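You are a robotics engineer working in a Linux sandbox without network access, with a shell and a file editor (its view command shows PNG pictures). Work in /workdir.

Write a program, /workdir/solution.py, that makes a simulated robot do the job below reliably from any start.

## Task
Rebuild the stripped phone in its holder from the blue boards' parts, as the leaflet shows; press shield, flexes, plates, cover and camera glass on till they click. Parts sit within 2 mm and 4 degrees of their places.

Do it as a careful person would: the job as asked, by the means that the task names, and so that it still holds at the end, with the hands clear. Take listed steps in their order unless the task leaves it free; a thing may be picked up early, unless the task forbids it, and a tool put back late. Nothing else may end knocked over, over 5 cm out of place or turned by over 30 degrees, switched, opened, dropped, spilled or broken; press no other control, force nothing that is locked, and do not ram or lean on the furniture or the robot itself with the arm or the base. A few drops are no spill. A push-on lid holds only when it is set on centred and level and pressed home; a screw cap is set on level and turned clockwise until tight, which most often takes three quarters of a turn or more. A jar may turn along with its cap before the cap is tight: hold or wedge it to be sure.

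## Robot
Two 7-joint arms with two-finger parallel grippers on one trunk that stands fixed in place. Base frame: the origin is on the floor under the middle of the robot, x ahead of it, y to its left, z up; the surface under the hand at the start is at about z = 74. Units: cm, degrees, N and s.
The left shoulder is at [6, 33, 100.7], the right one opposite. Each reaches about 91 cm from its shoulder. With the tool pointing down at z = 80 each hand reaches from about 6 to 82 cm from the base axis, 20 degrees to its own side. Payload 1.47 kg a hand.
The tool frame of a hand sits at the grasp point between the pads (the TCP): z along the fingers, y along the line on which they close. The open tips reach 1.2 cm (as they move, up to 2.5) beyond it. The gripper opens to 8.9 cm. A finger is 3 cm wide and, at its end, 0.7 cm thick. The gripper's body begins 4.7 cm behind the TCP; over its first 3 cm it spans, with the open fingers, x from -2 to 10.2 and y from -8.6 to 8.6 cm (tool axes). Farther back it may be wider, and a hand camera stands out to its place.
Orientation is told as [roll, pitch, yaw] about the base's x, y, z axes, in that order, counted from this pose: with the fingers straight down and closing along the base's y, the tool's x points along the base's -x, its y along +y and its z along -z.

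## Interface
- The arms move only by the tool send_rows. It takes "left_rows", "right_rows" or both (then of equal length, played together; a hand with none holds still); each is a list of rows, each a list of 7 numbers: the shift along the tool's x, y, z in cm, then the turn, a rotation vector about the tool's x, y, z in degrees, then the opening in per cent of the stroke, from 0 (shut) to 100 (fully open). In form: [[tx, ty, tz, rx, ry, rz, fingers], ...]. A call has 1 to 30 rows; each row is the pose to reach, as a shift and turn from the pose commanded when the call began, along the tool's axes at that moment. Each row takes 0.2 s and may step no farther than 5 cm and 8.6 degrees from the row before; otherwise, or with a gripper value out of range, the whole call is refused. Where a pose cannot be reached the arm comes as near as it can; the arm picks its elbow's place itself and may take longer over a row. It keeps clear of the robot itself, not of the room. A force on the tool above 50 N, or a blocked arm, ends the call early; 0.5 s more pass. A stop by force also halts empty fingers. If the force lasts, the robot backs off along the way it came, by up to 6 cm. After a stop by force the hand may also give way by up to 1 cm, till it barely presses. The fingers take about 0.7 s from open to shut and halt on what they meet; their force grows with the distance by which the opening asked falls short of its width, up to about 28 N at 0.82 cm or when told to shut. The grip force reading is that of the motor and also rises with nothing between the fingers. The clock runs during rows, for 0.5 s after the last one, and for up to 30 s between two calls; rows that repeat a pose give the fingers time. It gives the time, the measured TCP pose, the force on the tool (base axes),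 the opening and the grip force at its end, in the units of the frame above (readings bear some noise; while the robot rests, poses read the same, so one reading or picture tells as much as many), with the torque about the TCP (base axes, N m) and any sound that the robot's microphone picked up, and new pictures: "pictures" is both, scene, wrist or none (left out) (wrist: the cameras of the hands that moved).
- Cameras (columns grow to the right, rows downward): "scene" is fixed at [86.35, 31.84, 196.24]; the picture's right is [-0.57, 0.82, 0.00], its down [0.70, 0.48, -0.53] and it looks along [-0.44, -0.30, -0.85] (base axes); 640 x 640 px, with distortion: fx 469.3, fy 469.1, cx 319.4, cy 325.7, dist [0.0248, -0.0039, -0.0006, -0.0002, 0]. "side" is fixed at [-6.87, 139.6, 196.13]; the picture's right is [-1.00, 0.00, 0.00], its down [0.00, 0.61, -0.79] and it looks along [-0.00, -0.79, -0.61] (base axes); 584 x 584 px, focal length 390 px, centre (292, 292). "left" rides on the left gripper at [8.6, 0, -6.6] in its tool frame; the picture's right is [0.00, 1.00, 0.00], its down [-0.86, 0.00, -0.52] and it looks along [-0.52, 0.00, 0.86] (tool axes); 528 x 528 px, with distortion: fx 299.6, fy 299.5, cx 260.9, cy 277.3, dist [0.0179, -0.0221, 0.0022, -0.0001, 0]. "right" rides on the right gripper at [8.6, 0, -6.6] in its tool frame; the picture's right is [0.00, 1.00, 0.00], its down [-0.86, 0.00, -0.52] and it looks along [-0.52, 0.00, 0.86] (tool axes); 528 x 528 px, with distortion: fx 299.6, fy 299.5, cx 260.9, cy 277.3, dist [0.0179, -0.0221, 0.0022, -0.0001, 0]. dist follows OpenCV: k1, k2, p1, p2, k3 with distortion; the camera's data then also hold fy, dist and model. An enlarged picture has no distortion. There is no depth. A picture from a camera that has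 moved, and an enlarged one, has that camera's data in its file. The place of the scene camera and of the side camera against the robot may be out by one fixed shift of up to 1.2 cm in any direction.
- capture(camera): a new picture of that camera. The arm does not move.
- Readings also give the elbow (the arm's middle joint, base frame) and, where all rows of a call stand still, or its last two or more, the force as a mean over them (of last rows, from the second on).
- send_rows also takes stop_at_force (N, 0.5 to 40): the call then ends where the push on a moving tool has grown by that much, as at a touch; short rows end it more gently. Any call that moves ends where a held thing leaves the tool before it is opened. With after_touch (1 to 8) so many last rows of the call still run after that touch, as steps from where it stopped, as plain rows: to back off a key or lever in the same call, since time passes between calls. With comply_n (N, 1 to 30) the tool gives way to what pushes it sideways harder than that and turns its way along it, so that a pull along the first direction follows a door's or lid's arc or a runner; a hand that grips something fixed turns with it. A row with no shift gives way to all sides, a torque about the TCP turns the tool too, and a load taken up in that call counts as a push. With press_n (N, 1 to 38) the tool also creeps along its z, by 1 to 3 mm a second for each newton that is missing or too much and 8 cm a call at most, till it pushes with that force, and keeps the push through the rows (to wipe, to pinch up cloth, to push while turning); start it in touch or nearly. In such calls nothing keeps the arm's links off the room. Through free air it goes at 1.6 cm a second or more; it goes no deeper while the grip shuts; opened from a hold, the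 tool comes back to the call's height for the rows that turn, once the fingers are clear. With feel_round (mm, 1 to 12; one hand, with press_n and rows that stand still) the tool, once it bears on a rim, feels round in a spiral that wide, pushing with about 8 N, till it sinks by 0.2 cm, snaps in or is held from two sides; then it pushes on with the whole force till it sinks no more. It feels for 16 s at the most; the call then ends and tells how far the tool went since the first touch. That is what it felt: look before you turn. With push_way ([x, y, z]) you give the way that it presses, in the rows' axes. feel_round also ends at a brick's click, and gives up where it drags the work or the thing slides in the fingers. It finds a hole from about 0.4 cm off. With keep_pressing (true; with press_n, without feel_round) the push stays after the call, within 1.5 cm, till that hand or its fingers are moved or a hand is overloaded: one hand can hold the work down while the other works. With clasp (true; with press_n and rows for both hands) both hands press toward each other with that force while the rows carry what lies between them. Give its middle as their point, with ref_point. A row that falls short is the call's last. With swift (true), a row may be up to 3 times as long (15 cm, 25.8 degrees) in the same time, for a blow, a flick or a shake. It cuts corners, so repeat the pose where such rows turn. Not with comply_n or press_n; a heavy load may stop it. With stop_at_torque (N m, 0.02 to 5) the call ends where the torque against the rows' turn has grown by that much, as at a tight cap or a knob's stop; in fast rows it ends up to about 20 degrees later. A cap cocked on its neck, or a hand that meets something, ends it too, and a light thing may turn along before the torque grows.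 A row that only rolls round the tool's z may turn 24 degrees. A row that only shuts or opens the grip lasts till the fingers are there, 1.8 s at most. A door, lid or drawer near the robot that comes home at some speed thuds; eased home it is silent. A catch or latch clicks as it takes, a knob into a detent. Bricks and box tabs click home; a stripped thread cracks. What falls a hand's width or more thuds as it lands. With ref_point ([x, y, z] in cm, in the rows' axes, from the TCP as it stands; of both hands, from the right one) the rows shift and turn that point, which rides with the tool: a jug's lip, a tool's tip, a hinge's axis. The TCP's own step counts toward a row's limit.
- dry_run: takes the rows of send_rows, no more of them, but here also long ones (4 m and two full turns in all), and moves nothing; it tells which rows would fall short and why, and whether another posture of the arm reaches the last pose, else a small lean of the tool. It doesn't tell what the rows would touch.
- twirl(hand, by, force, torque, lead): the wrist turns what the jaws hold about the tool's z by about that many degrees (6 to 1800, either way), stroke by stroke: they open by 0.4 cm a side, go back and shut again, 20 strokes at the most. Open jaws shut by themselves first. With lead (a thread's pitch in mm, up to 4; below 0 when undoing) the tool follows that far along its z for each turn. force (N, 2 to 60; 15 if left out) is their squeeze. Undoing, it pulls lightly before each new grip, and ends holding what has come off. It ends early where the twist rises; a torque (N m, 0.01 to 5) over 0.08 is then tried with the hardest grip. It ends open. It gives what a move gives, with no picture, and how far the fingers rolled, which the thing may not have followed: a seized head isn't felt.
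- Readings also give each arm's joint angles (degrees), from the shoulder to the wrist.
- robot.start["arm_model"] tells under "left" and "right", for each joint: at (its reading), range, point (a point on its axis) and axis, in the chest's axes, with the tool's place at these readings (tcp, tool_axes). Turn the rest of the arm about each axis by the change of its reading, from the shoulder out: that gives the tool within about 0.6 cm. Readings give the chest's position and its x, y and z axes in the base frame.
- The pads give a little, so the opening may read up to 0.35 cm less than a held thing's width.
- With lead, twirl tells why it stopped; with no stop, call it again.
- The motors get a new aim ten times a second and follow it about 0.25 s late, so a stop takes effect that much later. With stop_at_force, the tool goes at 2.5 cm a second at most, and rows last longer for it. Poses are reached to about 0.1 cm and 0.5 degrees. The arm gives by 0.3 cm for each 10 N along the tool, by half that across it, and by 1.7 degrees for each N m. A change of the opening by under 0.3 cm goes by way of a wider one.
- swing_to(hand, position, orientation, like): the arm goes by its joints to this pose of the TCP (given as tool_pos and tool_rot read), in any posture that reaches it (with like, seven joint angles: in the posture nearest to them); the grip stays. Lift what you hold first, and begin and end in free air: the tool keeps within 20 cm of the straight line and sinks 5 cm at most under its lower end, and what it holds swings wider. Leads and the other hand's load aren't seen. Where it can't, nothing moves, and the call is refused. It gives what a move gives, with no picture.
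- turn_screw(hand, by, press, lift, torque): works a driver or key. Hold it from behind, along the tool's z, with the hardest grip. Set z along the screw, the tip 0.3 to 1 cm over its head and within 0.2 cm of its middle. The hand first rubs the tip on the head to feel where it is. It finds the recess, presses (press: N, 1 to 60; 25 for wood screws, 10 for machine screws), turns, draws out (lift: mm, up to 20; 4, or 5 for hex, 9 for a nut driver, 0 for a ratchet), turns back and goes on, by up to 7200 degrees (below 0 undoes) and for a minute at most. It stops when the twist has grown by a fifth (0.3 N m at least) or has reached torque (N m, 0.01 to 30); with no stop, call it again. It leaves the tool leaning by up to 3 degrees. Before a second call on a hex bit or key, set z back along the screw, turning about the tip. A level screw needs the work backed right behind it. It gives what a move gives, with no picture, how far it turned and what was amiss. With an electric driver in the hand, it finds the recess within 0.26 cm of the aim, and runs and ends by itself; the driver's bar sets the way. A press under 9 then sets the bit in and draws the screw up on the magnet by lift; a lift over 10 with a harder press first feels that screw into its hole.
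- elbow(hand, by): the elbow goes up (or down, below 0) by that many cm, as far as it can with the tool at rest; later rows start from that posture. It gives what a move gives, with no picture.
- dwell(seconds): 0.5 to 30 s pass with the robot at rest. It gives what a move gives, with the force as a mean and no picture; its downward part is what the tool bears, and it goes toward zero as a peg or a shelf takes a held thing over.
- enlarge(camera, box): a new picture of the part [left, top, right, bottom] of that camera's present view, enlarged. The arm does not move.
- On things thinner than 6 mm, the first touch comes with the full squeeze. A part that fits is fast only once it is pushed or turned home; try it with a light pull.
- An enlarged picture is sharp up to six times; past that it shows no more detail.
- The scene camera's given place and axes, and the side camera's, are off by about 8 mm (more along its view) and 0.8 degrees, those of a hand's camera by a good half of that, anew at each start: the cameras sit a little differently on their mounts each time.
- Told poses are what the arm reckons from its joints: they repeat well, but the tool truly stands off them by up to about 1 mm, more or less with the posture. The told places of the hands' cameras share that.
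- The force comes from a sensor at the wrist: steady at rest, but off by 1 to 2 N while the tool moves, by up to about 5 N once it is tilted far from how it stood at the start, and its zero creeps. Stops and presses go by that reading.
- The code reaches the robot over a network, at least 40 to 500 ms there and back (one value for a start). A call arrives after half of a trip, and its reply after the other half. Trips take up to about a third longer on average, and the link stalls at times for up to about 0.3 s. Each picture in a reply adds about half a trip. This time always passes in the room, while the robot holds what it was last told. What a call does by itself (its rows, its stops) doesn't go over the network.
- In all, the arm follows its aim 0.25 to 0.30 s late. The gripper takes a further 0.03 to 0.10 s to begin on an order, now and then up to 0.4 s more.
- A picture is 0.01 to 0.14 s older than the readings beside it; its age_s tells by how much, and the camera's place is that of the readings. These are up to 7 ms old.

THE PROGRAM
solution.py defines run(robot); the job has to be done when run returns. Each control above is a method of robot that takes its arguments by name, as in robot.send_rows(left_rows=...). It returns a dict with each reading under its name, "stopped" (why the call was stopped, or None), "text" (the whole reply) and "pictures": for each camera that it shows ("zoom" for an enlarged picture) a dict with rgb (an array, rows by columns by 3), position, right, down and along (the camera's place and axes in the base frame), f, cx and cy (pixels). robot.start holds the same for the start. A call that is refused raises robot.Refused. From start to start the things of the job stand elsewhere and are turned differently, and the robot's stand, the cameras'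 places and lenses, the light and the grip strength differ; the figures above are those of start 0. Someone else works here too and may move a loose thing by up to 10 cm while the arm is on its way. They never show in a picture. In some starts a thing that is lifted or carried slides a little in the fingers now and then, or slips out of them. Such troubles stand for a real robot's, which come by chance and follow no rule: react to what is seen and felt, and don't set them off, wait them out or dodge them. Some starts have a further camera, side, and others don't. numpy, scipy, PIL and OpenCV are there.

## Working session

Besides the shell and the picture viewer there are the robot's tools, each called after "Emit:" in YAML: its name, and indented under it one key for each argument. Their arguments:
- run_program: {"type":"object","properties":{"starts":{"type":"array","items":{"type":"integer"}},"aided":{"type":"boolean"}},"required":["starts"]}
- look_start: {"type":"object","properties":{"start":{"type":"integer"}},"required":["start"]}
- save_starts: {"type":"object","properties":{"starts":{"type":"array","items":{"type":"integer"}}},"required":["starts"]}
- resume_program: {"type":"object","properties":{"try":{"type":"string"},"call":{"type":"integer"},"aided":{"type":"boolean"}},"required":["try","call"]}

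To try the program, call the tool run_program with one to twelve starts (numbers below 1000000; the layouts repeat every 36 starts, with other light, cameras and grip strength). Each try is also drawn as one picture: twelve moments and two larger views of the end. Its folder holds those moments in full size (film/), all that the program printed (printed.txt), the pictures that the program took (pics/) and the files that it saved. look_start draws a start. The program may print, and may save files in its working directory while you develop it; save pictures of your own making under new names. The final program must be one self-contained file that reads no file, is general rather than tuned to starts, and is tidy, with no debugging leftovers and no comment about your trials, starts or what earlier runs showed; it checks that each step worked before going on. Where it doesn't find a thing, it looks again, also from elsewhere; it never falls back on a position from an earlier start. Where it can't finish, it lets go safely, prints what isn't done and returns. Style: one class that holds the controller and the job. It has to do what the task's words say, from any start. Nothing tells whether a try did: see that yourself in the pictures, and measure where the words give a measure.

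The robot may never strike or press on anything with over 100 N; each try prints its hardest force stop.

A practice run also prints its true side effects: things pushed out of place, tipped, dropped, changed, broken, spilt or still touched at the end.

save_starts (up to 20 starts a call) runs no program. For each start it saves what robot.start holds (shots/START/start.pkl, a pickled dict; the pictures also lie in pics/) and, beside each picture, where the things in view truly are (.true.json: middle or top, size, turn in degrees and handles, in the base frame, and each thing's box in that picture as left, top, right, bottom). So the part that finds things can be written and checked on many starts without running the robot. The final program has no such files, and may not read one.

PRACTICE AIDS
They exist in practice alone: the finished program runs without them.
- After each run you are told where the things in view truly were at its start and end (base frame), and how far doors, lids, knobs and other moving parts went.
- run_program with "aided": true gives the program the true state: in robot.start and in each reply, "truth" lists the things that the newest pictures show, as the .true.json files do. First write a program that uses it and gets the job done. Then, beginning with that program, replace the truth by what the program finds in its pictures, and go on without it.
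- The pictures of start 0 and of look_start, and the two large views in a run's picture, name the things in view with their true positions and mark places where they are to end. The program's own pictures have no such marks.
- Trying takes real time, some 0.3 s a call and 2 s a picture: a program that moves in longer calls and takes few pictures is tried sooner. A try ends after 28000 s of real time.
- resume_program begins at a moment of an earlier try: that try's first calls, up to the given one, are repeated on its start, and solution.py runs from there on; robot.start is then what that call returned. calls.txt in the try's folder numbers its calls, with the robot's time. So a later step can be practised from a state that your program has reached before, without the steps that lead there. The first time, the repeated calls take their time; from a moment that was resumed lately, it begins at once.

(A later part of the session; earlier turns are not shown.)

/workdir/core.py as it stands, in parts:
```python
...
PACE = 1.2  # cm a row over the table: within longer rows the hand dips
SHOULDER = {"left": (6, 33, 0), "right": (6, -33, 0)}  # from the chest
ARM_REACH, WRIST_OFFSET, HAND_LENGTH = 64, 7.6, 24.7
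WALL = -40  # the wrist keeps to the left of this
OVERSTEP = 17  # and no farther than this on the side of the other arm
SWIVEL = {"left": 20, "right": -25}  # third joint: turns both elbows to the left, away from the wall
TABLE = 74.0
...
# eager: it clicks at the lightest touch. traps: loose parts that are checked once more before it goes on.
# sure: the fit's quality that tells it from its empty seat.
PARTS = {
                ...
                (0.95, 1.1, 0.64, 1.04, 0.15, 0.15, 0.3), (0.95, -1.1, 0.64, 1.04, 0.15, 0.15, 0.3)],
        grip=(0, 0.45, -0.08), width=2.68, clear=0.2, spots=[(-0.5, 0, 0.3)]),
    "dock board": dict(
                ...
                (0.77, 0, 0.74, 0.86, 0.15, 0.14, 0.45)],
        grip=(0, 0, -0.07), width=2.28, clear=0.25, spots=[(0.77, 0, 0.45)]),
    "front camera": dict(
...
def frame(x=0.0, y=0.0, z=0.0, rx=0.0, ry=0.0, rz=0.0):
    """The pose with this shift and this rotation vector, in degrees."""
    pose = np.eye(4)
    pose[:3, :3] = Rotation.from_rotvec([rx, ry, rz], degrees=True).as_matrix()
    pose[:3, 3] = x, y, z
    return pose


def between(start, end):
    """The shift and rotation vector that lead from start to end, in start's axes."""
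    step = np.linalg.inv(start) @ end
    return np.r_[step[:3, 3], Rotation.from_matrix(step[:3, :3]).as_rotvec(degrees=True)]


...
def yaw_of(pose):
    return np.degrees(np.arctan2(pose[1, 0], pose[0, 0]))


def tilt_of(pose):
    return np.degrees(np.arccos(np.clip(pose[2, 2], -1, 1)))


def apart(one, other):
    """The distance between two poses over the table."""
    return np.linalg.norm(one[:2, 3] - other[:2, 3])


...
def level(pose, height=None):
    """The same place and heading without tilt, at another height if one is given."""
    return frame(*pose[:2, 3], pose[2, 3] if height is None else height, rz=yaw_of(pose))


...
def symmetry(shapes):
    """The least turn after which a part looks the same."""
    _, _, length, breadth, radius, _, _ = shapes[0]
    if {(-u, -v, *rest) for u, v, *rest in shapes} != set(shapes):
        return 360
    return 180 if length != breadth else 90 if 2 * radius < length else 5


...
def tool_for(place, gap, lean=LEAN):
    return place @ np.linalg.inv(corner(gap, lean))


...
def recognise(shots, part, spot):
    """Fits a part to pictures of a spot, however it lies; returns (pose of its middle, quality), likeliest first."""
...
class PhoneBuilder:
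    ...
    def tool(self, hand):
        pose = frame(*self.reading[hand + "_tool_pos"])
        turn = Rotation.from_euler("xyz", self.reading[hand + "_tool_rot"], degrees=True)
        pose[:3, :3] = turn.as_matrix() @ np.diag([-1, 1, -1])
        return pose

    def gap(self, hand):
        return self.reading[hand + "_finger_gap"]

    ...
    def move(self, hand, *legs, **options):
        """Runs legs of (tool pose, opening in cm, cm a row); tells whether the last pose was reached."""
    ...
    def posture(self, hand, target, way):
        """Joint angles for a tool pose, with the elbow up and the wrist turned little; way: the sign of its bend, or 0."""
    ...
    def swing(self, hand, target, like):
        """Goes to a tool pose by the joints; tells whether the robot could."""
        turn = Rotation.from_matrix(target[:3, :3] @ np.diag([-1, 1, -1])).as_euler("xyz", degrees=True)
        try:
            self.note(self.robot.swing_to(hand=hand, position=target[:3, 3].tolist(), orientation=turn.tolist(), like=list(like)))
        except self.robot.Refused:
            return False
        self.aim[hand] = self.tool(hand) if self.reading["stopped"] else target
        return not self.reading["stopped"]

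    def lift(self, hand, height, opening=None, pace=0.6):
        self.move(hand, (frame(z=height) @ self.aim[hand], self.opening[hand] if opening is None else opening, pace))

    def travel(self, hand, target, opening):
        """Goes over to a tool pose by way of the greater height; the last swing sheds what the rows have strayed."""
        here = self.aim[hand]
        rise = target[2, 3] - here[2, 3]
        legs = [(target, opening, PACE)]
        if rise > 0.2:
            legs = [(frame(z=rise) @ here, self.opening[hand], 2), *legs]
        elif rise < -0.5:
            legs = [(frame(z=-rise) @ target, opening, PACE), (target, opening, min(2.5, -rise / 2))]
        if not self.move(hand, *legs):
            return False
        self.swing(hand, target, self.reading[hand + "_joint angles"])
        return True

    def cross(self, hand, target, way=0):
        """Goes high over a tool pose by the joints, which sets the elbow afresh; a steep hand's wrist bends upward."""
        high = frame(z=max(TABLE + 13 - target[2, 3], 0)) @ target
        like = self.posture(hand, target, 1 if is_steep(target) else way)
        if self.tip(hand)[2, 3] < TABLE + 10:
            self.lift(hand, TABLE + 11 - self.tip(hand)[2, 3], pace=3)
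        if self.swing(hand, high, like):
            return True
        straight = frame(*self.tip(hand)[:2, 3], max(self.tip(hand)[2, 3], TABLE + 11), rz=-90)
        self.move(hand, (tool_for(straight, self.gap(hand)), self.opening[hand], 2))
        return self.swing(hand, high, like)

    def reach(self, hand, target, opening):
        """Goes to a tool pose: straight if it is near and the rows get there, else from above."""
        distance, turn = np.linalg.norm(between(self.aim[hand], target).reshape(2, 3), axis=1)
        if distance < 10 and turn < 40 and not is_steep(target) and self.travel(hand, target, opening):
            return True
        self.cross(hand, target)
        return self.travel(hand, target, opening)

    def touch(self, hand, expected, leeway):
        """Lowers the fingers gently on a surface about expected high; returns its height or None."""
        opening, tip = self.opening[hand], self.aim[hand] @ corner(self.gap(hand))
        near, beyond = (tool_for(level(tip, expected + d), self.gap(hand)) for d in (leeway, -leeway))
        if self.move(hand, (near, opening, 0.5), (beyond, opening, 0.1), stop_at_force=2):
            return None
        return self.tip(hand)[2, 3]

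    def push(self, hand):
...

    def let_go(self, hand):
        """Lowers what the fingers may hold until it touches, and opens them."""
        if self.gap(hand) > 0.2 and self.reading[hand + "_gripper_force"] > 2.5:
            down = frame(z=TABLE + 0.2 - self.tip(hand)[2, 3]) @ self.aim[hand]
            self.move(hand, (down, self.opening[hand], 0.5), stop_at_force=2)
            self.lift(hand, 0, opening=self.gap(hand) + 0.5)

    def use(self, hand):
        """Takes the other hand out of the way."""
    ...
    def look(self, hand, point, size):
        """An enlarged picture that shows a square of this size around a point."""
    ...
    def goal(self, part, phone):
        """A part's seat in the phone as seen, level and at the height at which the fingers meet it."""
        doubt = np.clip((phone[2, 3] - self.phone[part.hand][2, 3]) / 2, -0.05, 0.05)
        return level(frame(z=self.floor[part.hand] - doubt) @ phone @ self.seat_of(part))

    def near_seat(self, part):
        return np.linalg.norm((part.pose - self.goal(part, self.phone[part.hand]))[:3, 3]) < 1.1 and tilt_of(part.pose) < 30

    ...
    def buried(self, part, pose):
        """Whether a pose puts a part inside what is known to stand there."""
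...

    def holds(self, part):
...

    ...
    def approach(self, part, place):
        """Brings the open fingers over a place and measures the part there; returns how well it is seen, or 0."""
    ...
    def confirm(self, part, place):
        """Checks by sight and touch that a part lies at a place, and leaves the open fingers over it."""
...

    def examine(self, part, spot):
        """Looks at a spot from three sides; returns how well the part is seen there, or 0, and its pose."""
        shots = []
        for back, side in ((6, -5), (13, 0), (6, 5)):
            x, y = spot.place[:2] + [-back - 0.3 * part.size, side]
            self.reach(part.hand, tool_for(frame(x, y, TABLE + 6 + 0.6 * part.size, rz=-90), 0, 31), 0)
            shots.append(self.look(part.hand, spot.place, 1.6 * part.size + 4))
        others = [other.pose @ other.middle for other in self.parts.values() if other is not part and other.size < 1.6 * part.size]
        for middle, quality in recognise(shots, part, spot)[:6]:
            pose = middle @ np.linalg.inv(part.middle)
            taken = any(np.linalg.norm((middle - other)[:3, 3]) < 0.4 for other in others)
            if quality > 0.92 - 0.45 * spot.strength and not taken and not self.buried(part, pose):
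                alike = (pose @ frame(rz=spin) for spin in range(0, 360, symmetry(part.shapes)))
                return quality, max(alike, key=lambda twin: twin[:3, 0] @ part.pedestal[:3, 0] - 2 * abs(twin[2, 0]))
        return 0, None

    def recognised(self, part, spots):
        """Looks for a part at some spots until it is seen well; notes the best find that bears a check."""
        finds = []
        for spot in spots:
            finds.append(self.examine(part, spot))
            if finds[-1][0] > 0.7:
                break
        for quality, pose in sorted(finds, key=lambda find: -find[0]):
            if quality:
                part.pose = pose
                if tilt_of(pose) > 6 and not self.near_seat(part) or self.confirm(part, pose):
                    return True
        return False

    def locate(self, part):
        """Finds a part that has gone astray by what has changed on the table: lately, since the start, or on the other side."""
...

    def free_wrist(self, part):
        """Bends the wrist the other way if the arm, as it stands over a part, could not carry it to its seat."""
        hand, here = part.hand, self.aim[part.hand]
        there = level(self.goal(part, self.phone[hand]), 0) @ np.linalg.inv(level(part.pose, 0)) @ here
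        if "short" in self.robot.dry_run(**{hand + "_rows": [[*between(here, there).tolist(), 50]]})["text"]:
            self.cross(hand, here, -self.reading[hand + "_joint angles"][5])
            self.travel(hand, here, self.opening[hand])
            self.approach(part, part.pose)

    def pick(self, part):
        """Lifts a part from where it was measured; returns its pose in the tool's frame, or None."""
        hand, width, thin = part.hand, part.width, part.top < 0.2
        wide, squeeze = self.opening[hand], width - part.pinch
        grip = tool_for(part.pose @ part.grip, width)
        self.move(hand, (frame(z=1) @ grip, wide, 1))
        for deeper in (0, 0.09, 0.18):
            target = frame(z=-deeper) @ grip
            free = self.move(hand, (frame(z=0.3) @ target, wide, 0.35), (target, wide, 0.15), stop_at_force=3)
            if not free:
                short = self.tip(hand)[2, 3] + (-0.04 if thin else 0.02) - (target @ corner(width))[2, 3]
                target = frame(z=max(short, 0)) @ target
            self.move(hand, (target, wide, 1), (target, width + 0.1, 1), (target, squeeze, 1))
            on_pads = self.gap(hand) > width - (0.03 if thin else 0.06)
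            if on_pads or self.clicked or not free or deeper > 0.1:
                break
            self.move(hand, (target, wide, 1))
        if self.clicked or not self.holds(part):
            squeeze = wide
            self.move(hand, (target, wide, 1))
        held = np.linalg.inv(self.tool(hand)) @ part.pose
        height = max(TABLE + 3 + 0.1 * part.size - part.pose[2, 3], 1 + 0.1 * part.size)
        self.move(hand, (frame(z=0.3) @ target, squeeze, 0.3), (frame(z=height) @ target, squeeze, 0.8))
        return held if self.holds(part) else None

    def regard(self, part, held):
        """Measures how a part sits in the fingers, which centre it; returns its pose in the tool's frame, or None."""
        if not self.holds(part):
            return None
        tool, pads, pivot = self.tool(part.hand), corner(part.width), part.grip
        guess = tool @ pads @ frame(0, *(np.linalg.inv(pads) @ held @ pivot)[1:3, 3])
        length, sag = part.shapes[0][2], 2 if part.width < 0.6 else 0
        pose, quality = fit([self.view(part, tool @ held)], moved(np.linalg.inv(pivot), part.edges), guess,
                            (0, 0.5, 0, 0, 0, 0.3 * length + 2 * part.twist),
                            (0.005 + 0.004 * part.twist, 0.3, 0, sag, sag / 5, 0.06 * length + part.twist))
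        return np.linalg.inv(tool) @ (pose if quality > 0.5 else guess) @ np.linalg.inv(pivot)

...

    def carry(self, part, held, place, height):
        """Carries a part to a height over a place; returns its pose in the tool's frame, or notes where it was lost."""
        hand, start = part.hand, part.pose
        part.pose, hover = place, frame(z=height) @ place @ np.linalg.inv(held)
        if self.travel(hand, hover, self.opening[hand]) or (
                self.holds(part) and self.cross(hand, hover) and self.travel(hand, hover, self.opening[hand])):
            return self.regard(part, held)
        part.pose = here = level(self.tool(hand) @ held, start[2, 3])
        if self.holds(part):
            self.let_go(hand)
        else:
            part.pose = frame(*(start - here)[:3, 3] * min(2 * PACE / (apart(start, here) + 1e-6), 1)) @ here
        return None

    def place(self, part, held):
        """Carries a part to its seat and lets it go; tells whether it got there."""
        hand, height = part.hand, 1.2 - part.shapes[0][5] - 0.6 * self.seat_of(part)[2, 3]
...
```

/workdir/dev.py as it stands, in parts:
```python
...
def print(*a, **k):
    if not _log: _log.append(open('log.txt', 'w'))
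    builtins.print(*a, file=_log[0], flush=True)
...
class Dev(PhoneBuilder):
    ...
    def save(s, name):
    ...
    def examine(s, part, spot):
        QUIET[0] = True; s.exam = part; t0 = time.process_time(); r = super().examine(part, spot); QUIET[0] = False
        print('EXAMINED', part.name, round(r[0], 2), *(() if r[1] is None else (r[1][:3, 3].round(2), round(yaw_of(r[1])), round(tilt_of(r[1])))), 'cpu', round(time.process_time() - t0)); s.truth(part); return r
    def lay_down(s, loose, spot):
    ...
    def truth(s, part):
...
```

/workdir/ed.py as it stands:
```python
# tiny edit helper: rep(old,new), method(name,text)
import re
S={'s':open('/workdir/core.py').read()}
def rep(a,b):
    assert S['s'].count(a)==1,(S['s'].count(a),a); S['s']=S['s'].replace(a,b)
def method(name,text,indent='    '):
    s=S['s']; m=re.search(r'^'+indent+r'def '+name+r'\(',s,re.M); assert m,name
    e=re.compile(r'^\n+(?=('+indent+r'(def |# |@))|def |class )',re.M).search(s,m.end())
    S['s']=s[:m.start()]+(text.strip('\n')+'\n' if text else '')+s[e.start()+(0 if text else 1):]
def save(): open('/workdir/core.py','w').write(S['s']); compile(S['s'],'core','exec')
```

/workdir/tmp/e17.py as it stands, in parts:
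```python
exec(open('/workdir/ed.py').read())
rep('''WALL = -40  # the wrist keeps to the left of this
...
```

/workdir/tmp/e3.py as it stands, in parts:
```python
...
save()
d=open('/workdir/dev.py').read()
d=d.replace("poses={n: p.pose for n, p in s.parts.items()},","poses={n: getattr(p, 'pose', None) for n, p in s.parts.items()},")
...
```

```bash
cd /workdir && cat > tmp/e18.py <<'E'
exec(open('/workdir/ed.py').read())
rep('''ARM_REACH, WRIST_OFFSET, HAND_LENGTH = 64, 7.6, 24.7
''','''ARM_REACH, WRIST_OFFSET, HAND_LENGTH = 64, 7.6, 24.7
STRETCHED = 25  # the elbow's angle at the arm's longest reach
''')
rep("grip=(0, 0.45, -0.08), width=2.68, clear=0.2, spots=[(-0.5, 0, 0.3)]),","grip=(0, 0.45, -0.08), width=2.68, clear=0.2, spots=[(-0.5, 0, 0.3)], sure=0.85),")
rep("grip=(0, 0, -0.07), width=2.28, clear=0.25, spots=[(0.77, 0, 0.45)]),","grip=(0, 0, -0.07), width=2.28, clear=0.25, spots=[(0.77, 0, 0.45)], sure=0.85),")
rep("# sure: the fit's quality that tells it from its empty seat.","# sure: the fit's quality that tells it from its empty seat or its underside.")
rep('''        """Goes over to a tool pose by way of the greater height; the last swing sheds what the rows have strayed."""
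''','''        """Goes over to a tool pose by way of the greater height.

        A last swing sheds what the rows have strayed, but not near a joint's limit, where it could change the posture.
        """
''')
rep('''        self.swing(hand, target, self.reading[hand + "_joint angles"])
        return True
''','''        angles = np.array(self.reading[hand + "_joint angles"])
        lowest, highest = np.transpose(self.robot.start["arm_model"][hand]["range"])
        if min(*(angles - lowest), *(highest - angles), angles[3] - STRETCHED) > 8:
            self.swing(hand, target, angles.tolist())
        return True
''')
rep("like=list(like)","like=like")
rep('''        if self.tip(hand)[2, 3] < TABLE + 10:
            self.lift(hand, TABLE + 11 - self.tip(hand)[2, 3], pace=3)
        if self.swing(hand, high, like):
            return True
        straight = frame(*self.tip(hand)[:2, 3], max(self.tip(hand)[2, 3], TABLE + 11), rz=-90)
        self.move(hand, (tool_for(straight, self.gap(hand)), self.opening[hand], 2))
        return self.swing(hand, high, like)
''','''        for straighten in (False, False, True):
            tip = self.tip(hand)
            if straighten:
                straight = frame(*tip[:2, 3], max(tip[2, 3], TABLE + 11), rz=-90)
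                self.move(hand, (tool_for(straight, self.gap(hand)), self.opening[hand], 2))
            elif tip[2, 3] < TABLE + 10:
                self.lift(hand, TABLE + 11 - tip[2, 3], pace=3)
            if self.tip(hand)[2, 3] > TABLE + 8 and self.swing(hand, high, like):
                return True
        return False
''')
rep('''        if self.move(hand, (near, opening, 0.5), (beyond, opening, 0.1), stop_at_force=2):
            return None
        return self.tip(hand)[2, 3]
''','''        free = self.move(hand, (near, opening, 0.5), (beyond, opening, 0.1), stop_at_force=2)
        height = self.tip(hand)[2, 3]
        return None if free and height < expected - leeway + 0.15 else height
''')
method('let_go','''
    def let_go(self, hand):
        """Lowers what the fingers may hold until it touches, and opens them."""
        if self.gap(hand) > 0.2 and self.reading[hand + "_gripper_force"] > 1.5:
            down = frame(z=TABLE + 0.2 - self.tip(hand)[2, 3]) @ self.aim[hand]
            self.move(hand, (down, self.opening[hand], 0.5), stop_at_force=2)
        self.lift(hand, 0, opening=self.gap(hand) + 0.5)
''')
method('free_wrist','''
    def free_wrist(self, part):
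        """Bends the wrist the other way if the arm, as it stands over a part, could not carry it to its seat.

        A downward bend shortens the arm's reach, and has to leave some to spare.
        """
        hand, here = part.hand, self.aim[part.hand]
        bend = self.reading[hand + "_joint angles"][5]
        seat = frame(2.5 * (bend < 0), 0, -1) @ level(self.goal(part, self.phone[hand]), 0)
        way = between(here, seat @ np.linalg.inv(level(part.pose, 0)) @ here)
        if "short" in self.robot.dry_run(**{hand + "_rows": [[*way.tolist(), 50]]})["text"]:
            self.cross(hand, here, -bend)
            self.travel(hand, here, self.opening[hand])
            self.approach(part, part.pose)
''')
rep('''        return held if self.holds(part) else None
''','''        return held if self.holds(part) else self.let_go(hand)
''')
rep('''fingers, which centre it; returns its pose in the tool's frame, or None."""
        if not self.holds(part):
            return None
''','''fingers, which centre it; returns its pose in the tool's frame."""
''')
method('carry','''
    def carry(self, part, held, place, height):
        """Carries a part to a height over a place; returns its pose in the tool's frame, or None if it is lost on the way."""
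        hand, hover = part.hand, frame(z=height) @ place @ np.linalg.inv(held)
        arrived = self.travel(hand, hover, self.opening[hand])
        if not arrived and self.holds(part):
            arrived = self.cross(hand, hover) and self.travel(hand, hover, self.opening[hand])
        if arrived and self.holds(part):
            part.pose = place
            return self.regard(part, held)
        here = level(self.tool(hand) @ held, part.pose[2, 3])
        behind = (part.pose - here)[:3, 3] * min(2 * PACE / (apart(part.pose, here) + 1e-6), 1)
        part.pose = place if arrived else frame(*behind) @ here
        self.let_go(hand)
        return None
''')
method('examine','''
    def examine(self, part, spot):
        """Looks at a spot from three sides; returns (quality, pose) of the part upright and overturned, likelier first."""
        shots, finds = [], {}
        for back, side in ((6, -5), (13, 0), (6, 5)):
            x, y = spot.place[:2] + [-back - 0.3 * part.size, side]
            self.reach(part.hand, tool_for(frame(x, y, TABLE + 6 + 0.6 * part.size, rz=-90), 0, 31), 0)
            shots.append(self.look(part.hand, spot.place, 1.6 * part.size + 4))
        others = [other.pose @ other.middle for other in self.parts.values() if other is not part and other.size < 1.6 * part.size]
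        for middle, quality in recognise(shots, part, spot)[:40]:
            pose = middle @ np.linalg.inv(part.middle)
            taken = any(np.linalg.norm((middle - other)[:3, 3]) < 0.4 for other in others)
            if quality > 0.92 - 0.45 * spot.strength and not taken and not self.buried(part, pose):
                alike = (pose @ frame(rz=spin) for spin in range(0, 360, symmetry(part.shapes)))
                pose = max(alike, key=lambda twin: twin[:3, 0] @ part.pedestal[:3, 0] - 2 * abs(twin[2, 0]))
                finds.setdefault(tilt_of(pose) < 45, (quality, pose))
        return list(finds.values())
''')
method('recognised','''
    def recognised(self, part, spots):
        """Looks for a part at some spots and notes the first find that bears a check, the doubtful ones last."""
        def bears(pose):
            part.pose = pose
            return tilt_of(pose) > 6 and not self.near_seat(part) or self.confirm(part, pose)

        doubtful = []
        for spot in spots:
            finds = self.examine(part, spot)
            if finds and finds[0][0] > 0.7 and bears(finds.pop(0)[1]):
                return True
            doubtful += finds
        return any(bears(pose) for _, pose in sorted(doubtful, key=lambda find: -find[0])[:3])
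''')
save()
s=open('/workdir/dev.py').read()
a=s.index("        print('EXAMINED'"); b=s.index('\n',a)
s=s[:a]+"        print('EXAMINED', part.name, *[(round(q, 2), p[:3, 3].round(2).tolist(), round(yaw_of(p)), round(tilt_of(p))) for q, p in r], 'cpu', round(time.process_time() - t0)); s.truth(part); return r"+s[b:]
open('/workdir/dev.py','w').write(s)
E
python3 tmp/e18.py && sed -n '/    def pick/,/    def regard/p' core.py
```

```text
    def pick(self, part):
        """Lifts a part from where it was measured; returns its pose in the tool's frame, or None."""
        hand, width, thin = part.hand, part.width, part.top < 0.2
        wide, squeeze = self.opening[hand], width - part.pinch
        grip = tool_for(part.pose @ part.grip, width)
        self.move(hand, (frame(z=1) @ grip, wide, 1))
        for deeper in (0, 0.09, 0.18):
            target = frame(z=-deeper) @ grip
            free = self.move(hand, (frame(z=0.3) @ target, wide, 0.35), (target, wide, 0.15), stop_at_force=3)
            if not free:
                short = self.tip(hand)[2, 3] + (-0.04 if thin else 0.02) - (target @ corner(width))[2, 3]
                target = frame(z=max(short, 0)) @ target
            self.move(hand, (target, wide, 1), (target, width + 0.1, 1), (target, squeeze, 1))
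            on_pads = self.gap(hand) > width - (0.03 if thin else 0.06)
            if on_pads or self.clicked or not free or deeper > 0.1:
                break
            self.move(hand, (target, wide, 1))
        if self.clicked or not self.holds(part):
            squeeze = wide
            self.move(hand, (target, wide, 1))
        held = np.linalg.inv(self.tool(hand)) @ part.pose
        height = max(TABLE + 3 + 0.1 * part.size - part.pose[2, 3], 1 + 0.1 * part.size)
        self.move(hand, (frame(z=0.3) @ target, squeeze, 0.3), (frame(z=height) @ target, squeeze, 0.8))
        return held if self.holds(part) else self.let_go(hand)

    def regard(self, part, held):
```

```bash
cd /workdir; cp core.py core_v11.py; python3 mk.py m0.py; wc -l core.py solution.py; python3 -c "import ast;ast.parse(open('solution.py').read())"; cat m0.py; cat mk.py
```

```text
  1329 core.py
  1440 solution.py
  2769 total
def run(robot):
    b=Dev(robot); b.work(); b.save('end')
# python3 mk.py            -> final program
# python3 mk.py main.py [state.pkl] -> debug build with that run()
import sys,base64,zlib
s=open('core.py').read()
if len(sys.argv)>1:
    st=base64.b64encode(zlib.compress(open(sys.argv[2],'rb').read())).decode() if len(sys.argv)>2 else ''
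    s+=f'\nSTATE={st!r}\n'+open('dev.py').read()+'\n'+open(sys.argv[1]).read()
open('solution.py','w').write(s); compile(s,'solution.py','exec')
```

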